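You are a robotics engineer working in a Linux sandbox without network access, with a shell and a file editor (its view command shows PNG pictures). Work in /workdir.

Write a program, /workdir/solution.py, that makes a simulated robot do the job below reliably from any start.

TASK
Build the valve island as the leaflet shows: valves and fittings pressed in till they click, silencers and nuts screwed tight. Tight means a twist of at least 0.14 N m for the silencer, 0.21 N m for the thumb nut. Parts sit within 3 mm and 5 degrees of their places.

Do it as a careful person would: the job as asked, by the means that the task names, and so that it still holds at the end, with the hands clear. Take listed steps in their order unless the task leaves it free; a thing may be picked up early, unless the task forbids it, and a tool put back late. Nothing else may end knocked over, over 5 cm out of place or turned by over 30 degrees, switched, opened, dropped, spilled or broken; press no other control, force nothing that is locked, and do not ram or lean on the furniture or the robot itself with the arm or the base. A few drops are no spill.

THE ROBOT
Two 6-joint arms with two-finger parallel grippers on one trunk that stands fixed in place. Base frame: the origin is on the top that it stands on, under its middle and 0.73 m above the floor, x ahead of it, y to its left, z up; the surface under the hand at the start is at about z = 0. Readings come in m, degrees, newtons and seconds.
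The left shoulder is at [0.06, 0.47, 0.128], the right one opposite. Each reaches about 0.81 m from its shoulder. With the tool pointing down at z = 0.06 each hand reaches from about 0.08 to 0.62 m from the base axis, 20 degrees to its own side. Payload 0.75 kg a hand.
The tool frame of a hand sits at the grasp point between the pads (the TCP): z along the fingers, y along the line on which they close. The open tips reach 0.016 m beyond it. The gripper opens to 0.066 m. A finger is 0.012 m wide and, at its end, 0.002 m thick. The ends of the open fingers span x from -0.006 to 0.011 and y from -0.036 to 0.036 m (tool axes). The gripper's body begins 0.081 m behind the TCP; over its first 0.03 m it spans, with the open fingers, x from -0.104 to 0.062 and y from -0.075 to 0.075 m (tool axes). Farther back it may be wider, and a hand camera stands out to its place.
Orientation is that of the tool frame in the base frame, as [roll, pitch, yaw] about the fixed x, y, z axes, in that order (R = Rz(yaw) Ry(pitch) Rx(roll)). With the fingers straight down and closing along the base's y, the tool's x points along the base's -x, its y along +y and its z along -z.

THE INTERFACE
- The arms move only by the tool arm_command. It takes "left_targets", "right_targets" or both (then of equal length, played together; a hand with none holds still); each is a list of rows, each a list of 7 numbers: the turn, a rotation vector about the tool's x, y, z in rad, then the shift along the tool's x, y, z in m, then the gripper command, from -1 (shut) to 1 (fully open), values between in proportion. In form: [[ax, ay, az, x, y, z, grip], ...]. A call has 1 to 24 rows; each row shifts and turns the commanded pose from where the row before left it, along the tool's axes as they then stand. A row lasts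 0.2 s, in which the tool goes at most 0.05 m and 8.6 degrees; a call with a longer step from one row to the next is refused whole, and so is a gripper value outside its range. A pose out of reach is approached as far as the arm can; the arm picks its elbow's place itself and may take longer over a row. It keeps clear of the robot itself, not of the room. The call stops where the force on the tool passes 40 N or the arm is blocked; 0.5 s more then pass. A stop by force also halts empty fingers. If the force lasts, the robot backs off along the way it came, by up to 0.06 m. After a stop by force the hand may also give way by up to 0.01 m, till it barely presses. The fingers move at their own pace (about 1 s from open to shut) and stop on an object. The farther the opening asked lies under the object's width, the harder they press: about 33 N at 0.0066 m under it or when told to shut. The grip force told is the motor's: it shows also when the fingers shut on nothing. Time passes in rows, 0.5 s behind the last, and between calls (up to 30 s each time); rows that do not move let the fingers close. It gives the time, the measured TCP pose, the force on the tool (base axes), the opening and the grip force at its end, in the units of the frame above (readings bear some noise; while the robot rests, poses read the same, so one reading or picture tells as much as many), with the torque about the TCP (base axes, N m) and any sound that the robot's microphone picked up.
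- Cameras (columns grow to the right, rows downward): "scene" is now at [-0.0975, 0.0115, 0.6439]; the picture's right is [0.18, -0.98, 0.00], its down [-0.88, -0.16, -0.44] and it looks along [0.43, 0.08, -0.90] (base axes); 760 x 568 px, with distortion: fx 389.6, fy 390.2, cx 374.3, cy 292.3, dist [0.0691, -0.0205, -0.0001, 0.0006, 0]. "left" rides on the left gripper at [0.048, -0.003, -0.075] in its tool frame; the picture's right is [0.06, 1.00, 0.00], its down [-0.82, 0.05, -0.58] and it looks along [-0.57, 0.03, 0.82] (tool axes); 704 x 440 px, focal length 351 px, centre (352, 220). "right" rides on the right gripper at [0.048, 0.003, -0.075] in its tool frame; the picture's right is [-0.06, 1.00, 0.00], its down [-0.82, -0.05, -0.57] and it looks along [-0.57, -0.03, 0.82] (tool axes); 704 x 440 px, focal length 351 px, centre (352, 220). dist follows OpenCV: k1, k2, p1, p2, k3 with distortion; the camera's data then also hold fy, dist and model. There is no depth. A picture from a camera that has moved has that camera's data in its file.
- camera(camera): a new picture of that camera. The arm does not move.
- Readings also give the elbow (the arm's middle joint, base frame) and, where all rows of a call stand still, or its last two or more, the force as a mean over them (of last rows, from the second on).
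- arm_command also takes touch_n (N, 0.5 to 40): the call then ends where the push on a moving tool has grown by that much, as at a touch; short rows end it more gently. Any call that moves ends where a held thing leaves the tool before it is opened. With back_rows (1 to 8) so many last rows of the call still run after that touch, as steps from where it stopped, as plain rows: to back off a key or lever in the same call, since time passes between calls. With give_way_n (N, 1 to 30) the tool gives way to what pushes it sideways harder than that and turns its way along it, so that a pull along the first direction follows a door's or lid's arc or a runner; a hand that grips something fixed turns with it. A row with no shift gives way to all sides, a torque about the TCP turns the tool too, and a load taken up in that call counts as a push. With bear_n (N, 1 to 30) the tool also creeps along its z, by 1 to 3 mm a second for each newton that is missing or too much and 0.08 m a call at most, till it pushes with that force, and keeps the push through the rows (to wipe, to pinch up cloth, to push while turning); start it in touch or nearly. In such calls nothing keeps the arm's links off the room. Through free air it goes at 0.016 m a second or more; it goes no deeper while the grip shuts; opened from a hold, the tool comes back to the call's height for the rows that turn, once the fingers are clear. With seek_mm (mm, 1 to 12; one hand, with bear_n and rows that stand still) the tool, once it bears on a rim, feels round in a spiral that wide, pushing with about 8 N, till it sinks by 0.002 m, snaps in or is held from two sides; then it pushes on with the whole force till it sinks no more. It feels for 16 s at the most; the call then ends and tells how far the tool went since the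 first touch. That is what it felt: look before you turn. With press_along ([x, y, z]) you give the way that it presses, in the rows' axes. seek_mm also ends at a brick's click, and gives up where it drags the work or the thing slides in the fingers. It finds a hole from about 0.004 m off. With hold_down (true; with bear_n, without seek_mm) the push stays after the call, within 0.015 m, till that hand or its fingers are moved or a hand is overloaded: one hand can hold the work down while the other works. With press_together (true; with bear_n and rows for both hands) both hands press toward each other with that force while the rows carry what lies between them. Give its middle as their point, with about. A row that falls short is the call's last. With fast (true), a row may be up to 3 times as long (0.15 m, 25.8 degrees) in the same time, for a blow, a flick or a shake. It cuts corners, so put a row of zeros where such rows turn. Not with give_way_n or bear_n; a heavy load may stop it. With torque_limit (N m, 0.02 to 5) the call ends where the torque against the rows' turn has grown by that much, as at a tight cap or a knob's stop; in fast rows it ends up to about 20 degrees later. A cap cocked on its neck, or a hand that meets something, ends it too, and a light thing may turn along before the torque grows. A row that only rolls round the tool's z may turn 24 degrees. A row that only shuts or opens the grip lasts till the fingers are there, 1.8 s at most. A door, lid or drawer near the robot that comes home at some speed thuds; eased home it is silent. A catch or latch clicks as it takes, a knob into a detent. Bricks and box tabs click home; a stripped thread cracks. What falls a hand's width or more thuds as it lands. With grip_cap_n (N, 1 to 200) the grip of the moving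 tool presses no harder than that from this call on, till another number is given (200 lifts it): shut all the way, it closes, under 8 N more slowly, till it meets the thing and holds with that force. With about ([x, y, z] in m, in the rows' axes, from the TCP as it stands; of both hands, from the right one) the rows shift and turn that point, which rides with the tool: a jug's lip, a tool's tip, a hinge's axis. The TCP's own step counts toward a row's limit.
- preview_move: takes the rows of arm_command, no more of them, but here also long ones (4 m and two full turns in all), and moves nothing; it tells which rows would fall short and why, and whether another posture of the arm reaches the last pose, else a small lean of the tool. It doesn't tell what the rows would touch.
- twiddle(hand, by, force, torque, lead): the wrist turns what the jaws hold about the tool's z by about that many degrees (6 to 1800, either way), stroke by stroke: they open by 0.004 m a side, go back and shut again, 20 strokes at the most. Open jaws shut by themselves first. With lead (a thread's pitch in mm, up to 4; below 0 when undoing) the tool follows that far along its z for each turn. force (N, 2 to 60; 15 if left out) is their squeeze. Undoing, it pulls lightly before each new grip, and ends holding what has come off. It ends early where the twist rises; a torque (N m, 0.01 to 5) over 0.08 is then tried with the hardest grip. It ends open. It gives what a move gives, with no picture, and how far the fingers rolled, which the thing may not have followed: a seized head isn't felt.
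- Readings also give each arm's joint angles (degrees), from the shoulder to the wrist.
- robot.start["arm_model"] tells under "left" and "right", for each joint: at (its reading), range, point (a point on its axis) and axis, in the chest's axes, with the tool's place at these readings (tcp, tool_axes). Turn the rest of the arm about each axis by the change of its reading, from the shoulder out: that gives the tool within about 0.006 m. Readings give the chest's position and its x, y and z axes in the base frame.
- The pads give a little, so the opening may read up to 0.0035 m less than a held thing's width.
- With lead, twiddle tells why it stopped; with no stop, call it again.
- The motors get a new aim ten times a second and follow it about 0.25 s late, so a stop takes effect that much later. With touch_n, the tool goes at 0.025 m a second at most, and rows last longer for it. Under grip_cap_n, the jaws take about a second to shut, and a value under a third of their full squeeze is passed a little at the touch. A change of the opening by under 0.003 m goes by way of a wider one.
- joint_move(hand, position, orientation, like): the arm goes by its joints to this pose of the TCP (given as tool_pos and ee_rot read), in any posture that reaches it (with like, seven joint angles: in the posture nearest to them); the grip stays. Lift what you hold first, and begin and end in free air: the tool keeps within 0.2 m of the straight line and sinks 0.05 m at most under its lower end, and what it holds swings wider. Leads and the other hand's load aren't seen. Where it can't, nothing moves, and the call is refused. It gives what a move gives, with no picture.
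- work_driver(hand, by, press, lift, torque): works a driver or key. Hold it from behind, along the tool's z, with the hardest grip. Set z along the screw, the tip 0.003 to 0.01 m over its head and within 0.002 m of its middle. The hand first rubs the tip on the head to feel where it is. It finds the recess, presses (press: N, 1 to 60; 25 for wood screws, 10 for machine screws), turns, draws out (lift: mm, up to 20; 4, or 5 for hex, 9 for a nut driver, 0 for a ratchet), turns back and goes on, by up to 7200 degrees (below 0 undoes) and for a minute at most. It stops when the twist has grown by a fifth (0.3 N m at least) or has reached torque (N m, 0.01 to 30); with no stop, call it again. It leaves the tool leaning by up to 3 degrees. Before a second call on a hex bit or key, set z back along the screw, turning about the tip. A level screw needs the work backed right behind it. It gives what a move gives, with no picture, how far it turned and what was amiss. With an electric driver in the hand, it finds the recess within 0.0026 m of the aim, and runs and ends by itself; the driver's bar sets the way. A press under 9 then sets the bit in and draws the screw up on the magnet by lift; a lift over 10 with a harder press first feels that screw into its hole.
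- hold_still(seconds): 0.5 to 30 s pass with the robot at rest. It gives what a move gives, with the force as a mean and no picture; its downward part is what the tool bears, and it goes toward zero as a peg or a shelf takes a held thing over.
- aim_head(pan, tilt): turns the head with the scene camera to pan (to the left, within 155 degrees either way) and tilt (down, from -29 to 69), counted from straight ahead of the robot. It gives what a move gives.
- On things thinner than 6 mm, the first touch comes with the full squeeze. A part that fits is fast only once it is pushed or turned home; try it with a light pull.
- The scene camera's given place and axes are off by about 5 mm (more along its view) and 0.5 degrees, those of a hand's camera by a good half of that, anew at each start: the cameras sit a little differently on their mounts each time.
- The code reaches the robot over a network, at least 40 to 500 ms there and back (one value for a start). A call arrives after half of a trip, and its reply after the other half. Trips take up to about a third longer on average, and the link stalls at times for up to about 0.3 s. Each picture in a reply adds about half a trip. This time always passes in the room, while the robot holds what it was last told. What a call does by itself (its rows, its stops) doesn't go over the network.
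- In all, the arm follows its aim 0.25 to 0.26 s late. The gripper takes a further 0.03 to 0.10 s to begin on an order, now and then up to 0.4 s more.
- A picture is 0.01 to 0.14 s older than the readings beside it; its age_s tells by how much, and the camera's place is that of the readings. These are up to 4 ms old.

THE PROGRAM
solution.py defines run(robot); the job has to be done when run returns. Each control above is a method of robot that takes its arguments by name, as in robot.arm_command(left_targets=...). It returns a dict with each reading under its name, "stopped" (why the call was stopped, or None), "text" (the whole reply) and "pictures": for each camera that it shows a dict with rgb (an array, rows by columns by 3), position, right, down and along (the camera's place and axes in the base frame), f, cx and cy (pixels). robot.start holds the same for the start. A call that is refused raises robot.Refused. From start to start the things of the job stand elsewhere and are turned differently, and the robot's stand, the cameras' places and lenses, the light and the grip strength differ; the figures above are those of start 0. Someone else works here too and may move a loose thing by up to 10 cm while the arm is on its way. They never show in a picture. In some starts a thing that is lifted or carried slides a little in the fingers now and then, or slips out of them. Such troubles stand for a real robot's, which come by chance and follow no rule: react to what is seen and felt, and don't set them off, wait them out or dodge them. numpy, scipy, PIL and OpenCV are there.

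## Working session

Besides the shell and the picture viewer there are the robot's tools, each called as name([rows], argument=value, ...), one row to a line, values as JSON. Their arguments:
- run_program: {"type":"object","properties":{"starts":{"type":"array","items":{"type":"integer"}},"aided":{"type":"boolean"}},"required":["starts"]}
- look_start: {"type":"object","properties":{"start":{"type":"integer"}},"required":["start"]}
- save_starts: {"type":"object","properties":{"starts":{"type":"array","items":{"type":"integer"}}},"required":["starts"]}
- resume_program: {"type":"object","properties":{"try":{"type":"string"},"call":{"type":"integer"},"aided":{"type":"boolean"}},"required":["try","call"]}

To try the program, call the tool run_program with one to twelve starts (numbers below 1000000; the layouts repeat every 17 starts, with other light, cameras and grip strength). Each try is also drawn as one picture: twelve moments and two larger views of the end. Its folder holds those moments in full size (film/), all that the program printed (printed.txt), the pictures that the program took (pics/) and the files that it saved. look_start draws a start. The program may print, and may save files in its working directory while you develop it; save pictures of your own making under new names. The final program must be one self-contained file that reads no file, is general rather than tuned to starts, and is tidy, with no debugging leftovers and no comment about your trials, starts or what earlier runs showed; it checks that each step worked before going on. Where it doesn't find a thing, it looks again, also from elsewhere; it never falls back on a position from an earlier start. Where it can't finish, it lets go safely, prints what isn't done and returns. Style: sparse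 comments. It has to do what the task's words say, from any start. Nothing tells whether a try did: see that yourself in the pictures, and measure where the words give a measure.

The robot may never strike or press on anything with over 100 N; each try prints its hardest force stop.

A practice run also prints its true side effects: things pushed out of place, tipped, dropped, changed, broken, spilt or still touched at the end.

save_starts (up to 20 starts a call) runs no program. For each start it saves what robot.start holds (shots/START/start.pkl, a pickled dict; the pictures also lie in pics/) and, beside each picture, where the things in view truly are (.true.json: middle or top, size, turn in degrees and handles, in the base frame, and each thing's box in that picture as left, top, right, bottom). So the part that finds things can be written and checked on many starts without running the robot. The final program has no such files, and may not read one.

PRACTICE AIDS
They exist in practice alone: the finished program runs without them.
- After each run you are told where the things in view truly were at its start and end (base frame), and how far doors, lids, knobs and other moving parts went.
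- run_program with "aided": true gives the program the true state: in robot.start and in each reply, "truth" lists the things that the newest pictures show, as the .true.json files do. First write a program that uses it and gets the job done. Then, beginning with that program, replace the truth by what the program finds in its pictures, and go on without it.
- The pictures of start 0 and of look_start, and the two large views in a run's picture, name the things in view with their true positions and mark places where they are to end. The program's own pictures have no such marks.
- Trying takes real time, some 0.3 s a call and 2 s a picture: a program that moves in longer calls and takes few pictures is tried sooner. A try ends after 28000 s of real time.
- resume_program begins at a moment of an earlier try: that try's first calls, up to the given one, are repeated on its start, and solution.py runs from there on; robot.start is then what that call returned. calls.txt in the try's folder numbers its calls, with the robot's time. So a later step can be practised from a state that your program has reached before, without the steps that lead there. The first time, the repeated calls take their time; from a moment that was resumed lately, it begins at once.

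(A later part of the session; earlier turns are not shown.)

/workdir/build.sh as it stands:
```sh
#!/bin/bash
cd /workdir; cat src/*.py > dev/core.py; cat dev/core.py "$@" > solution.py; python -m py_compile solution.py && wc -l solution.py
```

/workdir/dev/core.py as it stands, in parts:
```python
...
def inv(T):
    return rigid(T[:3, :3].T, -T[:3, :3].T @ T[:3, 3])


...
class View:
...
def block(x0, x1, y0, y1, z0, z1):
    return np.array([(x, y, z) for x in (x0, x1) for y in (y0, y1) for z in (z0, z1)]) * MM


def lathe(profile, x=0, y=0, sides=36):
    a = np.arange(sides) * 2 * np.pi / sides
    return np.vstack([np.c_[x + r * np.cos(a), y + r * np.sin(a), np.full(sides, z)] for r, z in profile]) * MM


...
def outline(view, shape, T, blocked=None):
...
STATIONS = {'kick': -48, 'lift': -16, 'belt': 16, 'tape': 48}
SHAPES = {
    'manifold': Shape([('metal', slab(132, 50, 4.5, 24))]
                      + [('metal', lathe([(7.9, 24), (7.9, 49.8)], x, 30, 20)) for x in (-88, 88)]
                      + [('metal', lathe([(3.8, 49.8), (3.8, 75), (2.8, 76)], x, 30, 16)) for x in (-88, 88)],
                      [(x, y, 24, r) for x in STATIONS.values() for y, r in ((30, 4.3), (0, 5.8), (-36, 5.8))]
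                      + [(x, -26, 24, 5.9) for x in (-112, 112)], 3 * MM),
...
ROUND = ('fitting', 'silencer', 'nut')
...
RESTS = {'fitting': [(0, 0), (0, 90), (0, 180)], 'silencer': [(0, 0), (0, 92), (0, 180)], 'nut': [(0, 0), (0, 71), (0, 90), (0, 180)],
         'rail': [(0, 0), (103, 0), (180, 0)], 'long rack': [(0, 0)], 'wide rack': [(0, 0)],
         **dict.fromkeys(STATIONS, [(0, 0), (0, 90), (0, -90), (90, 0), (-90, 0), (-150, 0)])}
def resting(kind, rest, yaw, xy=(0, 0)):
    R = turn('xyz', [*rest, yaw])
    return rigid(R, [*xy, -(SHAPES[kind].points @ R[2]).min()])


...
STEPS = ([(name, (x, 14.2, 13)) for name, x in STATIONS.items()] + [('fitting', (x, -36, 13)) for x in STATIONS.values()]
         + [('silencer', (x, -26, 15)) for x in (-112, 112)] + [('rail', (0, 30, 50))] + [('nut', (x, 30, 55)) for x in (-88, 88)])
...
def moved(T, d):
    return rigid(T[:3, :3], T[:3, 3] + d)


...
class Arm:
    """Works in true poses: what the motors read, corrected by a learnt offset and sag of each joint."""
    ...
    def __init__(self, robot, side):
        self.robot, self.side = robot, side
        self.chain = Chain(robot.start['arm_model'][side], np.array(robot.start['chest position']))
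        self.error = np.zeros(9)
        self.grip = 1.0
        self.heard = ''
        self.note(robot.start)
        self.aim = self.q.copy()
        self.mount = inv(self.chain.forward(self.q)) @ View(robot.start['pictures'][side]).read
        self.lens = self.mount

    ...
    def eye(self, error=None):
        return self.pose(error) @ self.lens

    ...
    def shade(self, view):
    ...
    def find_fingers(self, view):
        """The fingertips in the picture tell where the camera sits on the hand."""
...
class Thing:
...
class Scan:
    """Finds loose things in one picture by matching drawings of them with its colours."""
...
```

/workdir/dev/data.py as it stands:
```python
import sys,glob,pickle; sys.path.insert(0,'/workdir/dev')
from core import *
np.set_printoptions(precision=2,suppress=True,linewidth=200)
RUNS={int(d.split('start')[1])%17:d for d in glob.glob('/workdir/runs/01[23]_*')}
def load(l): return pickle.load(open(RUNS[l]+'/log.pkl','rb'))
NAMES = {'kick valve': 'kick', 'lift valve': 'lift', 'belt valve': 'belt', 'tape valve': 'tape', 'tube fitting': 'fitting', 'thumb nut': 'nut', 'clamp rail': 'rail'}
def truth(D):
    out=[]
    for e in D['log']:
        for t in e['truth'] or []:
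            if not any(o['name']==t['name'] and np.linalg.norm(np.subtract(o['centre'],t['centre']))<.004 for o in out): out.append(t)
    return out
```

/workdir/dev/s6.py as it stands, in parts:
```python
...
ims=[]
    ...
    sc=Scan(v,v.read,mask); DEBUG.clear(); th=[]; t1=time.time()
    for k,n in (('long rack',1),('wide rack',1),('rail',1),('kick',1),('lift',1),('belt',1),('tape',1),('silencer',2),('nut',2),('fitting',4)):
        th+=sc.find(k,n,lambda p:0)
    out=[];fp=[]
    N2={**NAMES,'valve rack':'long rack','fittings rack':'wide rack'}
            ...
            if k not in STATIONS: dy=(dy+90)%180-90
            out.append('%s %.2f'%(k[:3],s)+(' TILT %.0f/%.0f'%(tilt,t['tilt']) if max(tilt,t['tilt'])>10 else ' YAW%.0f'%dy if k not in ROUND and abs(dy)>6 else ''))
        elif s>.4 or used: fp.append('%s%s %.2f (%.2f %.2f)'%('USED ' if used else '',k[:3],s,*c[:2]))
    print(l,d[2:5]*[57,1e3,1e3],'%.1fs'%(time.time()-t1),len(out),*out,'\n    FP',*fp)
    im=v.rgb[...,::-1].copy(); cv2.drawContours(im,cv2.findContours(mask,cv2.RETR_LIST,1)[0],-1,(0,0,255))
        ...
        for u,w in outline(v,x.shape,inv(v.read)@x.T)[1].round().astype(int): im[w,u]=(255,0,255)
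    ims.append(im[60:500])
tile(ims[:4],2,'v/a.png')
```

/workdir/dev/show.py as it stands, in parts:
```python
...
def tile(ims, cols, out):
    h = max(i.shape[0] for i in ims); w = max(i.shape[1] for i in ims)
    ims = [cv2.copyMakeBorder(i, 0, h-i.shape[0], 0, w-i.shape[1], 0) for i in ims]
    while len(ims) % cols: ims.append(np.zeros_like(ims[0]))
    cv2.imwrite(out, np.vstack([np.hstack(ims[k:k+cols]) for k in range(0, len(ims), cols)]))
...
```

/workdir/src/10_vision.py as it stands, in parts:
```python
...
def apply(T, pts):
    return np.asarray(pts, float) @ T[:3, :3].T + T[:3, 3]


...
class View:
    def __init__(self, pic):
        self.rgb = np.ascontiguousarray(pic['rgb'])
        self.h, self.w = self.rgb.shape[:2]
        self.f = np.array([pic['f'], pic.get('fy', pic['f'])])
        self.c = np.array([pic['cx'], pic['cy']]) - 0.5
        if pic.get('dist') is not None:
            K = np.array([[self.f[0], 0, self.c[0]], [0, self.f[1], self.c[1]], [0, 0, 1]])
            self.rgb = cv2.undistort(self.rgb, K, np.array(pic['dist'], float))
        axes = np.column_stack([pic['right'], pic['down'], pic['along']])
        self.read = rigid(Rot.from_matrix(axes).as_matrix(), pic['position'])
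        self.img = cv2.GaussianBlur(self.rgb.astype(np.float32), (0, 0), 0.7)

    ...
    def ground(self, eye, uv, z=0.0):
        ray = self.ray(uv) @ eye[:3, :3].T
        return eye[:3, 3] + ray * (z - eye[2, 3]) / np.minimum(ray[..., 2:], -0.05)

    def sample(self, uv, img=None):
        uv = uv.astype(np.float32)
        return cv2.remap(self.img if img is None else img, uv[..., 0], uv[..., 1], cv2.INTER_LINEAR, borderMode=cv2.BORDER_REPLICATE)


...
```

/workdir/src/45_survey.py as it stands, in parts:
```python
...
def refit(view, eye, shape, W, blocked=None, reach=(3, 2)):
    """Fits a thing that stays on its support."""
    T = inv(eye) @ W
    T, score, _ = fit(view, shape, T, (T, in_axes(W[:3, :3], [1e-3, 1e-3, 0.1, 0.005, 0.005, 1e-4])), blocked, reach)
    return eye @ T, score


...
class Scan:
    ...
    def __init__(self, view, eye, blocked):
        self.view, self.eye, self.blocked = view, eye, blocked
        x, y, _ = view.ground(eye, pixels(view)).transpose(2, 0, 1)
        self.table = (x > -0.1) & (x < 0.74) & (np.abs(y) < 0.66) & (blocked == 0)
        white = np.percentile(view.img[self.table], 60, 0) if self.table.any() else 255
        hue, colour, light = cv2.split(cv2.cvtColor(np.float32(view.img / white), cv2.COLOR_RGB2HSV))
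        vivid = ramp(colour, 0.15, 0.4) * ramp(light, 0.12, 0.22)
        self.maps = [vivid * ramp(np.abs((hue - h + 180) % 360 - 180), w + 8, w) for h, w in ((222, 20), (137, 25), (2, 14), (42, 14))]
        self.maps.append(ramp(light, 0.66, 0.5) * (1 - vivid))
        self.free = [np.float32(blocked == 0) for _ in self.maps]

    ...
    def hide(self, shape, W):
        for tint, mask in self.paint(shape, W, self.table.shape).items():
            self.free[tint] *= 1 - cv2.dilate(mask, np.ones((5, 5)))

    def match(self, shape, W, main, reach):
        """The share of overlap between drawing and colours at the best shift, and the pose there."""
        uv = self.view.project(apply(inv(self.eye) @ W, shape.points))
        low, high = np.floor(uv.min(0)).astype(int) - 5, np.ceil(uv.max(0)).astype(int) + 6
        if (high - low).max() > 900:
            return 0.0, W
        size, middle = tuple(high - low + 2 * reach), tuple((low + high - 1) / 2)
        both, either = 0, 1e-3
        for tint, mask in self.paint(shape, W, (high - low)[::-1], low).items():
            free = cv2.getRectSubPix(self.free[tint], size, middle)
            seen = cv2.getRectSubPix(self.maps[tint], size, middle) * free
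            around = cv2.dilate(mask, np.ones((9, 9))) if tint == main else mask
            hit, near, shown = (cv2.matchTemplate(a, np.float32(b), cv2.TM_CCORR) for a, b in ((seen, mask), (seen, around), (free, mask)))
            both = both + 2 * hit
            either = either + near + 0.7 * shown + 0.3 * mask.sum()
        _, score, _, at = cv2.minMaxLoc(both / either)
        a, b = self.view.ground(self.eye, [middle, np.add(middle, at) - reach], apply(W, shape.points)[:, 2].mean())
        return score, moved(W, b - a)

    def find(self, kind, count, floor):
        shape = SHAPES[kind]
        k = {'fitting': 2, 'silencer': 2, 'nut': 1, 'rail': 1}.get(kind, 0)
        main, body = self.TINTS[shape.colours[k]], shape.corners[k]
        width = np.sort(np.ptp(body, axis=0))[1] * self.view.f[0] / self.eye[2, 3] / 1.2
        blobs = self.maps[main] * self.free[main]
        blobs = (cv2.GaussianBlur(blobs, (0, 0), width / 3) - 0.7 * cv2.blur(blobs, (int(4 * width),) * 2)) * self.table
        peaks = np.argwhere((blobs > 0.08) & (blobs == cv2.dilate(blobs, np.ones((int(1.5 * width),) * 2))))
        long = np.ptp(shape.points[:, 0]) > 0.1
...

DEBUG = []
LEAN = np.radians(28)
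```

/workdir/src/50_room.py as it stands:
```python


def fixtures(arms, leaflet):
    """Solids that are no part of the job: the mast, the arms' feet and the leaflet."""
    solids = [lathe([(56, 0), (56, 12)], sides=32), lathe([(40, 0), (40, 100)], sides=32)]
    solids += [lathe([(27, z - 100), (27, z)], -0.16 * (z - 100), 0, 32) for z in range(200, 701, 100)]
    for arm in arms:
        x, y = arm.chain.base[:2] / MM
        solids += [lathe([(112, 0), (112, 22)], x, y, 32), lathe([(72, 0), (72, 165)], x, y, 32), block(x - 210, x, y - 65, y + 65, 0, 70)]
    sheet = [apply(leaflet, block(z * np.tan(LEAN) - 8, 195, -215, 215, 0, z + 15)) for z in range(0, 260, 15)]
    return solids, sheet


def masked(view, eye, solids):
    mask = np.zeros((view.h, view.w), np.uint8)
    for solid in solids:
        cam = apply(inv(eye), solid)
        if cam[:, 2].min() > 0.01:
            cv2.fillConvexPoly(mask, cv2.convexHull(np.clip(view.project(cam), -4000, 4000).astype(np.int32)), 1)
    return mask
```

View /workdir/v/a.png

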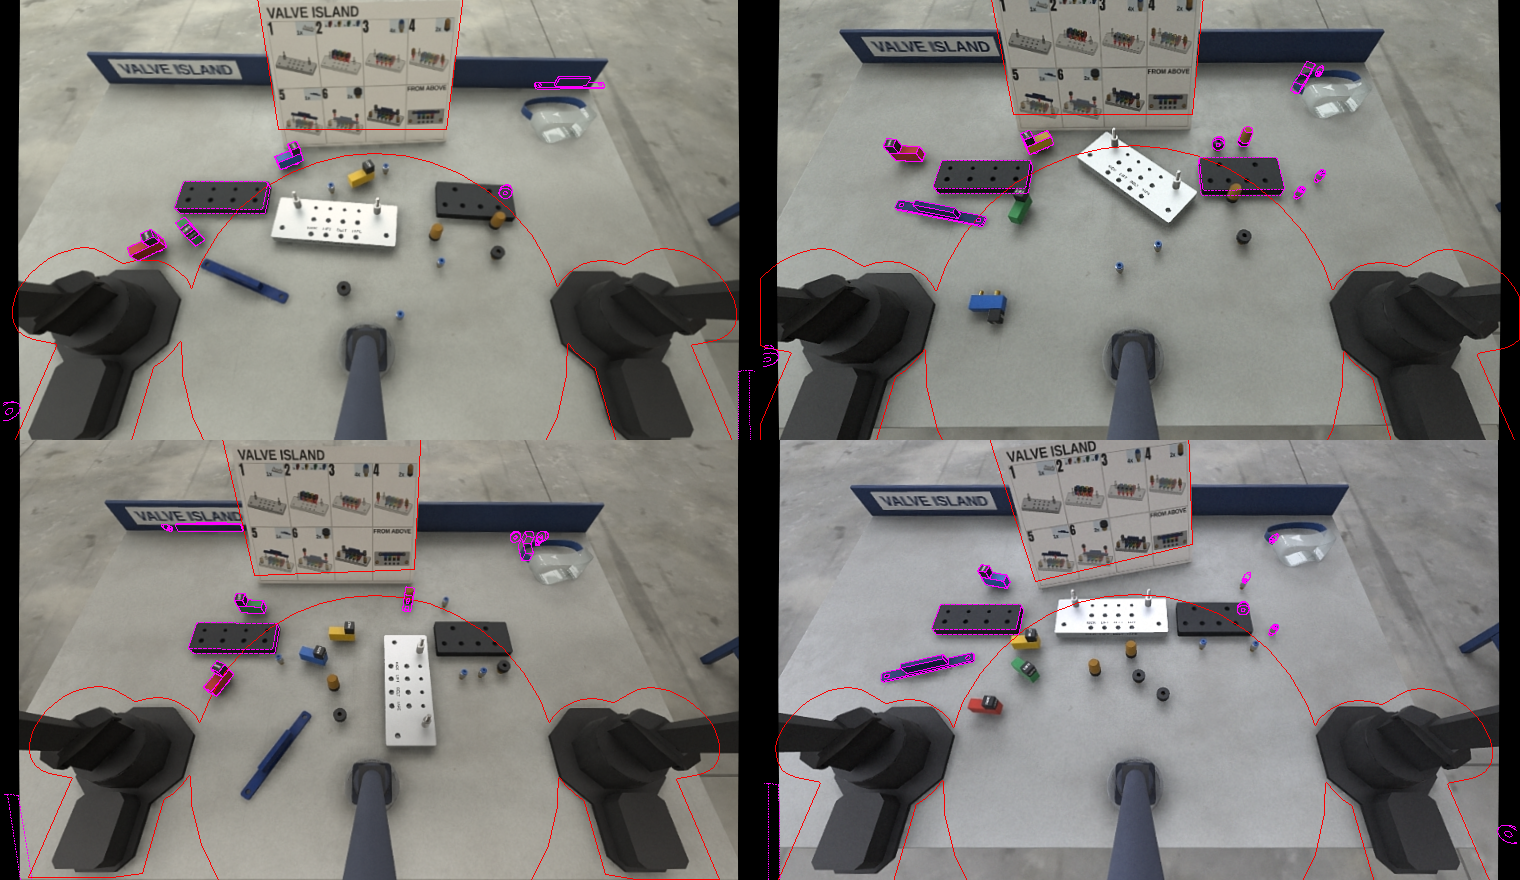

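```bash
cd /workdir && python - <<'EOF'
p='src/10_vision.py'; s=open(p).read()
s=s.replace("""            self.rgb = cv2.undistort(self.rgb, K, np.array(pic['dist'], float))
""","""            uv = cv2.initUndistortRectifyMap(K, np.array(pic['dist'], float), None, K, (self.w, self.h), cv2.CV_32FC2)[0]
            self.rgb = self.sample(uv, self.rgb)
""")
open(p,'w').write(s)
p='src/50_room.py'; s=open(p).read()
s=s.replace("range(200, 701, 100)","range(200, 501, 100)")
open(p,'w').write(s)
p='src/45_survey.py'; s=open(p).read()
i=s.index('    def find(self, kind'); j=s.index('DEBUG = []')
s=s[:i]+'''    def guesses(self, kind, count, floor):
        shape = SHAPES[kind]
        k = {'fitting': 2, 'silencer': 2, 'nut': 1, 'rail': 1}.get(kind, 0)
        main, body = self.TINTS[shape.colours[k]], shape.corners[k]
        width = np.sort(np.ptp(body, axis=0))[1] * self.view.f[0] / self.eye[2, 3] / 1.2
        blobs = self.maps[main] * self.free[main]
        blobs = (cv2.GaussianBlur(blobs, (0, 0), width / 3) - 0.7 * cv2.blur(blobs, (int(4 * width),) * 2)) * self.table
        peaks = np.argwhere((blobs > 0.08) & (blobs == cv2.dilate(blobs, np.ones((int(1.5 * width),) * 2))))
        long = np.ptp(shape.points[:, 0]) > 0.1
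        for v, u in sorted(peaks, key=lambda p: -blobs[tuple(p)])[:count + 3]:
            found = []
            for rest in RESTS[kind]:
                yaws = [0] if kind in ROUND and rest[1] % 180 == 0 else range(0, 360 if rest[0] == 103 else 180, 5) if long else range(0, 360, 15)
                tried = []
                for yaw in yaws:
                    W = resting(kind, rest, yaw)
                    centre = apply(W, body.mean(0))
                    z = centre[2] + floor(self.view.ground(self.eye, (u, v), centre[2] + 0.022))
                    W = moved(W, self.view.ground(self.eye, (u, v), z) - centre)
                    tried.append(self.match(shape, W, main, int(width * (1.2 if kind == 'rail' else 0.6))))
                for overlap, W in sorted(tried, key=lambda t: -t[0])[:2]:
                    if overlap > 0.4:
                        W, edges = refit(self.view, self.eye, shape, W, self.blocked)
                        found.append((max(overlap, self.match(shape, W, main, 1)[0]) + 0.4 * edges + 0.06 * (rest == (0, 0)), kind, W, main))
            if found:
                yield max(found, key=lambda f: f[0])

    def find(self, wanted, floor):
        """Large things first, so that their colours aren't taken for small ones."""
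        things = []
        for group in (('long rack', 'wide rack'), ('rail', 'silencer', *STATIONS), ('nut',), ('fitting',)):
            guesses = [g for kind in group if kind in wanted for g in self.guesses(kind, wanted.count(kind), floor)]
            for worth, kind, W, main in sorted(guesses, key=lambda g: -g[0]):
                overlap = self.match(SHAPES[kind], W, main, 1)[0]
                DEBUG.append((kind, W, worth, overlap))
                if sum(t.kind == kind for t in things) < wanted.count(kind) and overlap > 0.5 and worth > 0.75:
                    things.append(Thing(kind, W))
                    self.hide(SHAPES[kind], W)
        return things


'''+s[j:]
s=s.replace("0.7 * shown + 0.3 * mask.sum()","0.6 * shown + 0.4 * mask.sum()").replace("(x > -0.1) & (x < 0.74) & (np.abs(y) < 0.66)","(x > -0.1) & (x < 0.66) & (np.abs(y) < 0.62) & (np.hypot(x, y) < 0.76)")
open(p,'w').write(s)
p='dev/s6.py'; s=open(p).read()
s=s.replace("""    for k,n in (('long rack',1),('wide rack',1),('rail',1),('kick',1),('lift',1),('belt',1),('tape',1),('silencer',2),('nut',2),('fitting',4)):
        th+=sc.find(k,n,lambda p:0)
""","""    th=sc.find(['long rack','wide rack']+[k for k,_ in STEPS],lambda p:0)
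""").replace("out.append('%s %.2f'%(k[:3],s)+","ST.setdefault(k,[]).append((first,s)); out.append(''+").replace("' TILT %.0f/%.0f'%(tilt,t['tilt']) if max(tilt,t['tilt'])>10 else ' YAW%.0f'%dy","k+' TILT %.0f/%.0f'%(tilt,t['tilt']) if abs(tilt-t['tilt'])>10 else k+' YAW%.0f'%dy").replace("elif s>.4 or used: fp.append('%s%s %.2f (%.2f %.2f)'%('USED ' if used else '',k[:3],s,*c[:2]))","elif s>.45 or used: fp.append('%s%s %.2f %.2f (%.2f %.2f)'%('USED ' if used else '',k[:3],first,s,*c[:2]))").replace("ims=[]","ims=[];ST={}").replace("*out,'\\n    FP'","*filter(None,out),'FP'").replace("d[2:5]*[57,1e3,1e3],","")
s+="for k,a in ST.items(): print(k,np.percentile(a,[0,10,50],axis=0).T.ravel())\n"
open(p,'w').write(s)
EOF
./build.sh >/dev/null; python dev/s6.py $(seq 0 16)
```

```text
0 8.4s 13 FP lon 0.84 0.60 (-0.13 0.02) wid 0.68 0.56 (-0.13 0.02) USED nut 0.77 0.62 (0.18 0.45) nut 0.76 0.59 (0.19 -0.02) nut 0.74 0.59 (0.20 0.04) nut 0.70 0.56 (0.41 0.19) fit 0.70 0.53 (0.62 -0.43)
1 9.0s 15 kick YAW52 FP lon 0.62 0.52 (-0.13 -0.01) wid 0.60 0.47 (-0.13 -0.01) sil 0.79 0.54 (0.46 -0.19) nut 0.75 0.63 (-0.10 -0.02) nut 0.69 0.56 (0.43 0.21) nut 0.67 0.53 (0.07 0.27)
2 8.4s 15 FP lon 0.76 0.55 (-0.13 0.00) wid 0.72 0.51 (-0.13 0.01) wid 0.63 0.53 (0.72 -0.22) sil 0.91 0.68 (0.24 -0.29) bel 0.79 0.60 (0.25 -0.30) nut 0.76 0.60 (0.39 0.28) nut 0.72 0.60 (-0.10 -0.02) nut 0.60 0.48 (0.20 0.32) fit 0.67 0.51 (0.59 -0.42)
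3 9.1s 15 FP lon 0.84 0.59 (-0.13 -0.01) wid 0.66 0.55 (-0.13 -0.01) nut 0.76 0.64 (-0.09 -0.03) nut 0.75 0.57 (0.28 0.24) nut 0.71 0.53 (0.33 0.15)
4 8.1s 15 rail TILT 180/0 FP lon 0.84 0.58 (-0.13 0.01) wid 0.81 0.55 (-0.13 0.02) nut 0.89 0.82 (-0.09 0.60) nut 0.89 0.62 (0.02 -0.35) nut 0.86 0.61 (0.09 -0.35)
5 9.1s 15 FP lon 0.92 0.66 (-0.13 0.00) wid 0.91 0.65 (-0.13 0.01) sil 0.89 0.67 (0.31 -0.08) sil 0.89 0.67 (0.18 -0.39) bel 0.75 0.55 (0.18 -0.39) nut 0.77 0.65 (-0.10 -0.02) nut 0.71 0.55 (0.35 0.07) nut 0.63 0.53 (0.31 0.44)
6 7.6s 12 kick YAW180 FP lon 0.83 0.61 (-0.13 -0.01) wid 0.69 0.57 (-0.13 -0.01) USED bel 1.12 0.82 (0.22 -0.05) sil 0.84 0.66 (0.18 -0.07) USED nut 1.05 0.76 (0.18 -0.07) nut 0.76 0.63 (-0.09 -0.03) nut 0.64 0.54 (0.17 0.41) USED fit 0.95 0.66 (0.56 0.24) fit 0.94 0.57 (0.44 -0.06)
7 8.7s 15 FP lon 0.88 0.61 (-0.13 -0.01) wid 0.68 0.57 (-0.13 -0.01) sil 0.85 0.59 (0.38 -0.19) bel 0.71 0.48 (0.38 -0.19) nut 0.79 0.67 (-0.09 -0.03) nut 0.69 0.54 (0.39 0.38) nut 0.68 0.53 (0.27 0.27)
8 8.0s 15 FP lon 0.80 0.55 (-0.13 -0.00) wid 0.64 0.52 (-0.13 -0.01) sil 0.81 0.57 (0.47 -0.07) sil 0.80 0.56 (0.44 -0.14) bel 0.76 0.54 (0.48 -0.07) nut 0.81 0.63 (0.26 -0.16) nut 0.79 0.65 (0.26 -0.09) nut 0.79 0.61 (0.25 -0.00)
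9 7.8s 13 FP lon 0.92 0.70 (-0.13 -0.00) wid 0.90 0.70 (-0.13 0.00) USED nut 0.76 0.64 (-0.10 -0.02) nut 0.74 0.57 (0.48 0.26) nut 0.68 0.56 (-0.09 0.03)
10 8.0s 14 belt YAW80 FP lon 0.94 0.72 (-0.13 -0.01) wid 0.92 0.70 (-0.13 -0.01) sil 0.81 0.59 (0.37 -0.44) bel 0.74 0.54 (0.39 -0.45) nut 0.81 0.53 (0.10 0.36) nut 0.77 0.65 (-0.09 -0.03) fit 0.82 0.48 (0.48 -0.30)
11 8.4s 15 FP lon 0.85 0.60 (-0.13 0.01) wid 0.69 0.56 (-0.13 0.01) sil 0.88 0.64 (0.23 -0.30) bel 0.78 0.56 (0.24 -0.30) nut 0.79 0.67 (-0.10 -0.01) nut 0.78 0.63 (0.08 -0.12) nut 0.75 0.61 (0.40 -0.06)
12 9.2s 15 FP lon 0.87 0.61 (-0.13 0.00) wid 0.72 0.59 (-0.13 0.00) sil 0.83 0.60 (0.48 -0.36) bel 0.76 0.56 (0.49 -0.37) nut 0.78 0.66 (-0.10 -0.02) nut 0.70 0.58 (0.17 -0.13) nut 0.70 0.54 (0.16 -0.09)
13 8.6s 15 FP lon 0.97 0.70 (-0.13 -0.02) wid 0.94 0.66 (-0.13 -0.02) sil 0.87 0.63 (0.44 -0.42) bel 0.79 0.60 (0.45 -0.43) nut 0.79 0.67 (-0.09 -0.04) nut 0.73 0.53 (0.45 0.17) nut 0.63 0.48 (0.42 -0.05)
14 7.8s 14 FP lon 0.71 0.50 (-0.13 -0.02) wid 0.67 0.46 (-0.13 -0.01) sil 0.85 0.62 (0.32 -0.50) bel 0.78 0.58 (0.33 -0.51) nut 0.72 0.58 (0.13 0.26) nut 0.68 0.52 (0.49 0.35) nut 0.66 0.55 (-0.09 -0.03) fit 0.83 0.46 (0.50 -0.39)
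15 8.1s 14 belt TILT 150/0 FP lon 0.96 0.74 (-0.13 -0.02) wid 0.94 0.73 (-0.13 -0.01) bel 1.06 0.48 (0.47 -0.12) nut 0.85 0.57 (0.09 0.36) nut 0.83 0.53 (0.02 0.36) nut 0.75 0.64 (-0.09 -0.03) fit 0.79 0.45 (0.46 -0.29)
16 7.6s 15 belt YAW-170 FP lon 0.82 0.61 (-0.13 0.01) wid 0.69 0.57 (-0.13 0.01) nut 0.76 0.64 (-0.10 -0.01) nut 0.69 0.52 (0.32 0.42)
long rack [1.3  1.36 1.38 0.95 0.96 0.97]
wide rack [1.29 1.31 1.37 0.93 0.93 0.97]
silencer [1.12 1.26 1.3  0.82 0.88 0.91]
rail [1.13 1.19 1.25 0.78 0.86 0.9 ]
belt [1.08 1.14 1.19 0.77 0.77 0.82]
tape [0.98 1.04 1.18 0.69 0.73 0.81]
kick [0.97 1.13 1.17 0.59 0.76 0.82]
lift [1.07 1.11 1.15 0.71 0.77 0.81]
nut [1.05 1.12 1.23 0.71 0.75 0.84]
fitting [0.82 0.9  1.02 0.51 0.56 0.68]
```

```bash
cd /workdir && python - <<'EOF'
p='dev/s6.py'; s=open(p).read()
s=s.replace("    ims.append(im[60:500])\ntile(ims[:4],2,'v/a.png')","""    im=cv2.resize(v.rgb[...,::-1],None,fx=2,fy=2,interpolation=cv2.INTER_CUBIC); cv2.drawContours(im,[c*2 for c in cv2.findContours(mask,cv2.RETR_LIST,1)[0]],-1,(0,0,255))
    for x in th:
        for u,w in (outline(v,x.shape,inv(v.read)@x.T)[1]*2+.5).round().astype(int): im[w,u]=(255,0,255)
    ims.append(im[330:880,400:1100])
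tile(ims[:4],2,'v/a.png')""")
open(p,'w').write(s)
EOF
python dev/s6.py 6 9 15 4 >/dev/null
```

```text
(no output)
```

View /workdir/v/a.png

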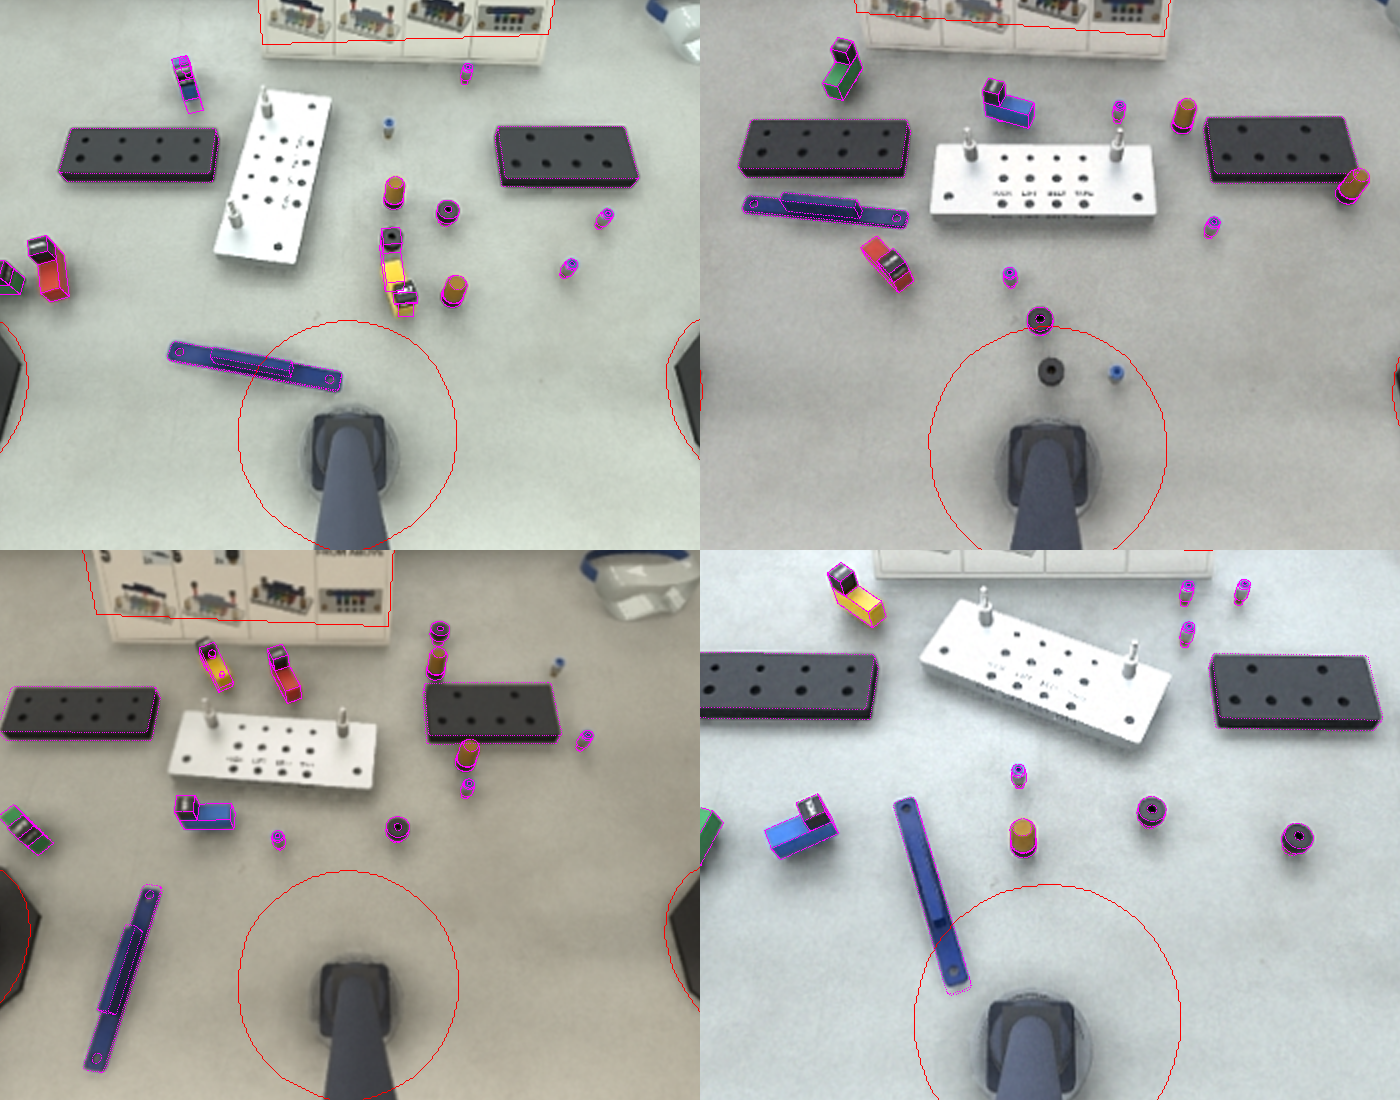

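```bash
cd /workdir && python - <<'EOF'
p='src/50_room.py'; s=open(p).read()
s=s.replace("""    solids = [lathe([(56, 0), (56, 12)], sides=32), lathe([(40, 0), (40, 100)], sides=32)]
    solids += [lathe([(27, z - 100), (27, z)], -0.16 * (z - 100), 0, 32) for z in range(200, 501, 100)]
""","""    solids = [lathe([(52, 0), (52, 15)]), block(-36, 36, -36, 36, 0, 70)]
    solids += [lathe([(23, z - 50), (23, z)], -0.33 * (z - 70)) for z in range(100, 451, 50)]
""").replace(", x, y, 32)",", x, y)")
open(p,'w').write(s)
p='src/45_survey.py'; s=open(p).read()
s=s.replace("int(width * (1.2 if kind == 'rail' else 0.6))","int(width * (0.6 if kind in ROUND else 1.3))").replace("0.4 * edges + 0.06 * (rest == (0, 0))","0.4 * edges - 0.08 * (rest != (0, 0))").replace("and overlap > 0.5 and worth > 0.75","and min(overlap + 0.3, worth) > (0.7 if kind == 'fitting' else 0.87)").replace("if overlap > 0.4:","if overlap > 0.35:")
open(p,'w').write(s)
p='dev/s6.py'; s=open(p).read()
s=s.replace("elif s>.45 or used","elif first>(.62 if k=='fitting' else .8) and s>.35 or used").replace("if k not in ROUND and abs(dy)>6","if k not in ROUND and abs(dy)>6 and tilt<10")
open(p,'w').write(s)
EOF
./build.sh >/dev/null; python dev/s6.py 6 9 15 4 0 1 2 3 5 7 8 10 11 12 13 14 16
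```

```text
6 8.5s 13 FP bel 1.06 0.61 (0.22 -0.05) bel 0.83 0.38 (0.30 -0.06) nut 0.84 0.66 (0.54 0.25) USED fit 0.89 0.66 (0.56 0.24) fit 0.88 0.57 (0.44 -0.06) fit 0.69 0.52 (0.50 0.23)
9 8.2s 15 FP sil 0.91 0.40 (0.30 0.48)
15 8.7s 15 FP bel 1.00 0.48 (0.47 -0.12) fit 0.62 0.55 (0.67 -0.39)
4 9.1s 15 FP nut 0.83 0.82 (-0.09 0.60)
0 9.0s 15 FP sil 0.88 0.38 (0.37 0.04) fit 0.62 0.50 (0.59 -0.41)
1 9.3s 15 FP sil 0.92 0.43 (0.47 0.20)
2 8.1s 15 FP sil 0.83 0.68 (0.24 -0.29)
3 8.9s 15 FP
5 10.0s 15 FP sil 0.95 0.38 (0.31 0.47) sil 0.81 0.67 (0.18 -0.39) sil 0.81 0.67 (0.31 -0.08)
7 8.7s 15 FP
8 8.3s 15 FP bel 0.88 0.42 (0.23 -0.10)
10 8.1s 15 FP
11 8.8s 15 FP
12 10.4s 15 FP
13 8.3s 15 FP
14 8.5s 15 FP
16 8.5s 15 FP
wide rack [1.23 1.25 1.31 0.93 0.93 0.97]
long rack [1.24 1.3  1.32 0.95 0.96 0.97]
silencer [1.04 1.2  1.24 0.82 0.88 0.91]
rail [1.13 1.16 1.2  0.87 0.88 0.92]
tape [1.01 1.04 1.13 0.69 0.74 0.81]
lift [1.01 1.05 1.11 0.71 0.77 0.81]
belt [1.02 1.08 1.12 0.74 0.77 0.81]
nut [0.99 1.06 1.19 0.72 0.76 0.85]
fitting [0.73 0.82 0.96 0.46 0.54 0.68]
kick [1.05 1.08 1.1  0.76 0.78 0.82]
```

View /workdir/v/a.png

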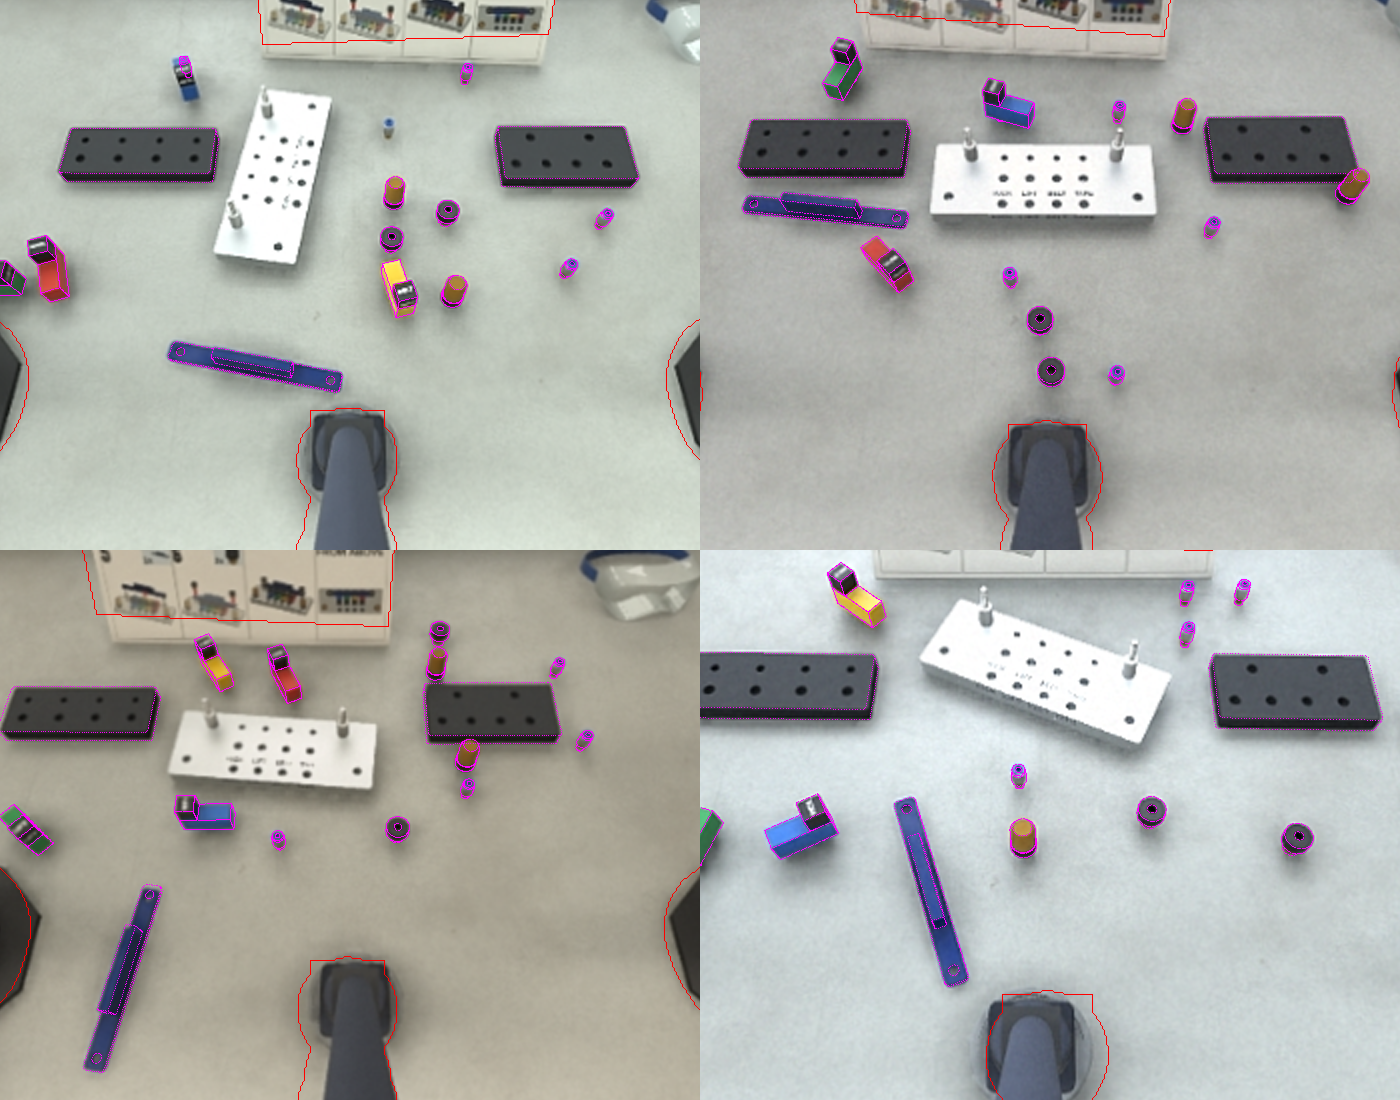

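```bash
cd /workdir && cat > dev/s7.py <<'EOF'
from data import *
from show import tile
D=load(6); e=D['log'][0]; v=View(e['pic']); sc=Scan(v,v.read,np.zeros((v.h,v.w),np.uint8))
for g in sc.guesses('kick',1,lambda p:0): print(g[0],g[2][:3,3],g[2][2,2],np.degrees(np.arctan2(g[2][1,0],g[2][0,0])),sc.match(SHAPES['kick'],g[2],0,1)[0])
c=lambda a:cv2.resize(a[180:235,270:320],None,fx=6,fy=6,interpolation=cv2.INTER_NEAREST)
tile([c(v.rgb[...,::-1])]+[c(np.dstack([np.uint8(sc.maps[i]*255)]*3)) for i in(0,4)],3,'v/a.png')
EOF
python dev/s7.py
```

```text
0.7099477525872838 [0.11 0.16 0.05] -0.8660412926515817 -11.219059941333843 0.6395702758797555
0.7456646894763603 [0.11 0.03 0.01] 3.905914771878045e-05 -11.643341748163872 0.6497477068991214
0.7153748026087985 [0.11 0.15 0.05] -0.8660426868645197 -11.575456212353261 0.6457679258511215
0.6968451639003914 [ 0.1   0.09 -0.  ] 0.999999999203273 166.24938305257572 0.5546543680581276
```

View /workdir/v/a.png

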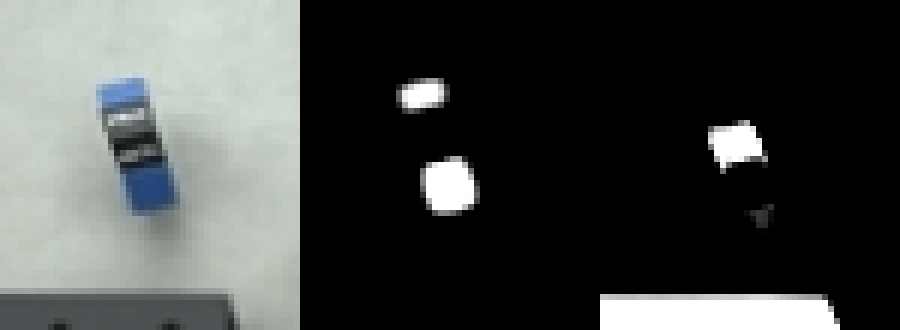

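```bash
cd /workdir && python - <<'EOF'
p='src/45_survey.py'; s=open(p).read()
s=s.replace("('rail', 'silencer', *STATIONS)","('rail',), ('silencer', *STATIONS)").replace("""            if found:
                yield""","""                if any(f[0] > 1.05 for f in found):
                    break
            if found:
                yield""")
open(p,'w').write(s)
EOF
./build.sh >/dev/null; python dev/s6.py 6 1 14 10 16 | head -5; cat > dev/s8.py <<'EOF'
from data import *
from show import tile
import time
class R: pass
ims=[]
for l in map(int,sys.argv[1:]):
    D=load(l); T=truth(D); r=R(); r.start=D['start']; arms={h:Arm(r,h) for h in('left','right')}
    for h,a in arms.items(): a.find_fingers(View(r.start['pictures'][h]))
    for e in D['log'][2:]:
        v=View(e['pic']); a=arms[e['cam']]; a.q=e['q'][e['cam']]; t=time.time()
        sc=Scan(v,a.eye(),a.shade(v)); DEBUG.clear(); th=sc.find(['long rack','wide rack']+[k for k,_ in STEPS],lambda p:0)
        print(l,e['cam'],'%.1f'%(time.time()-t),*['%s %.2f %.2f%s'%(k[:3],f,s,'*'*any(x.T is W for x in th)) for k,W,f,s in DEBUG if f>.7 and s>.4])
        im=v.rgb[...,::-1].copy()
        for x in th:
            for u,w in outline(v,x.shape,inv(a.eye())@x.T)[1].round().astype(int): im[w,u]=(255,0,255)
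        ims.append(cv2.resize(im,None,fx=.66,fy=.66,interpolation=cv2.INTER_AREA))
tile(ims,4,'v/a.png')
EOF
python dev/s8.py 1 6 14
```

```text
6 4.6s 15 FP bel 1.06 0.61 (0.22 -0.05) bel 0.83 0.38 (0.30 -0.06)
1 6.2s 15 FP sil 0.92 0.43 (0.47 0.20)
14 5.5s 15 FP
10 4.8s 15 FP
16 5.1s 15 FP
1 left 5.0 lon 1.13 0.85* rai 1.21 0.93* lif 1.16 0.87* tap 1.15 0.89*
1 left 5.4 wid 1.05 0.89* rai 0.82 0.80 lif 1.06 0.89* kic 0.89 0.78*
1 right 9.0 sil 1.04 0.76* bel 0.77 0.70 nut 1.13 0.89* nut 0.80 0.64 fit 1.18 0.92* fit 0.82 0.63*
1 right 9.5 wid 0.99 0.87* sil 1.22 0.96* sil 1.03 0.88* nut 0.83 0.72 nut 0.72 0.68 fit 1.11 0.83*
6 left 5.4 lon 0.83 0.62 wid 0.78 0.61 lif 0.97 0.72* tap 0.81 0.67 nut 0.96 0.80* nut 0.90 0.83* nut 0.89 0.83
6 left 5.2 lon 1.02 0.88* rai 1.19 0.92* sil 1.22 0.95*
6 right 6.6 wid 1.04 0.76* nut 0.73 0.68 fit 1.22 0.93* fit 0.94 0.60*
6 right 6.5 wid 1.04 0.92* sil 1.29 0.96* sil 1.23 0.92* sil 1.03 0.85 nut 1.28 0.95* nut 1.28 0.94* fit 1.20 0.88*
14 left 4.6 rai 1.15 0.94* tap 1.13 0.91* fit 0.85 0.73*
14 left 6.7 lon 1.05 0.90* rai 1.08 0.81* tap 1.18 0.91* bel 1.11 0.91* lif 1.11 0.90*
14 right 8.1 wid 1.23 0.90* sil 1.22 0.95* nut 1.08 0.76* fit 1.20 0.94* fit 1.17 0.86* fit 1.16 0.89*
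14 right 5.7 wid 1.23 0.93* sil 1.21 0.93* nut 1.23 0.90* nut 0.70 0.63 fit 1.19 0.91*
```

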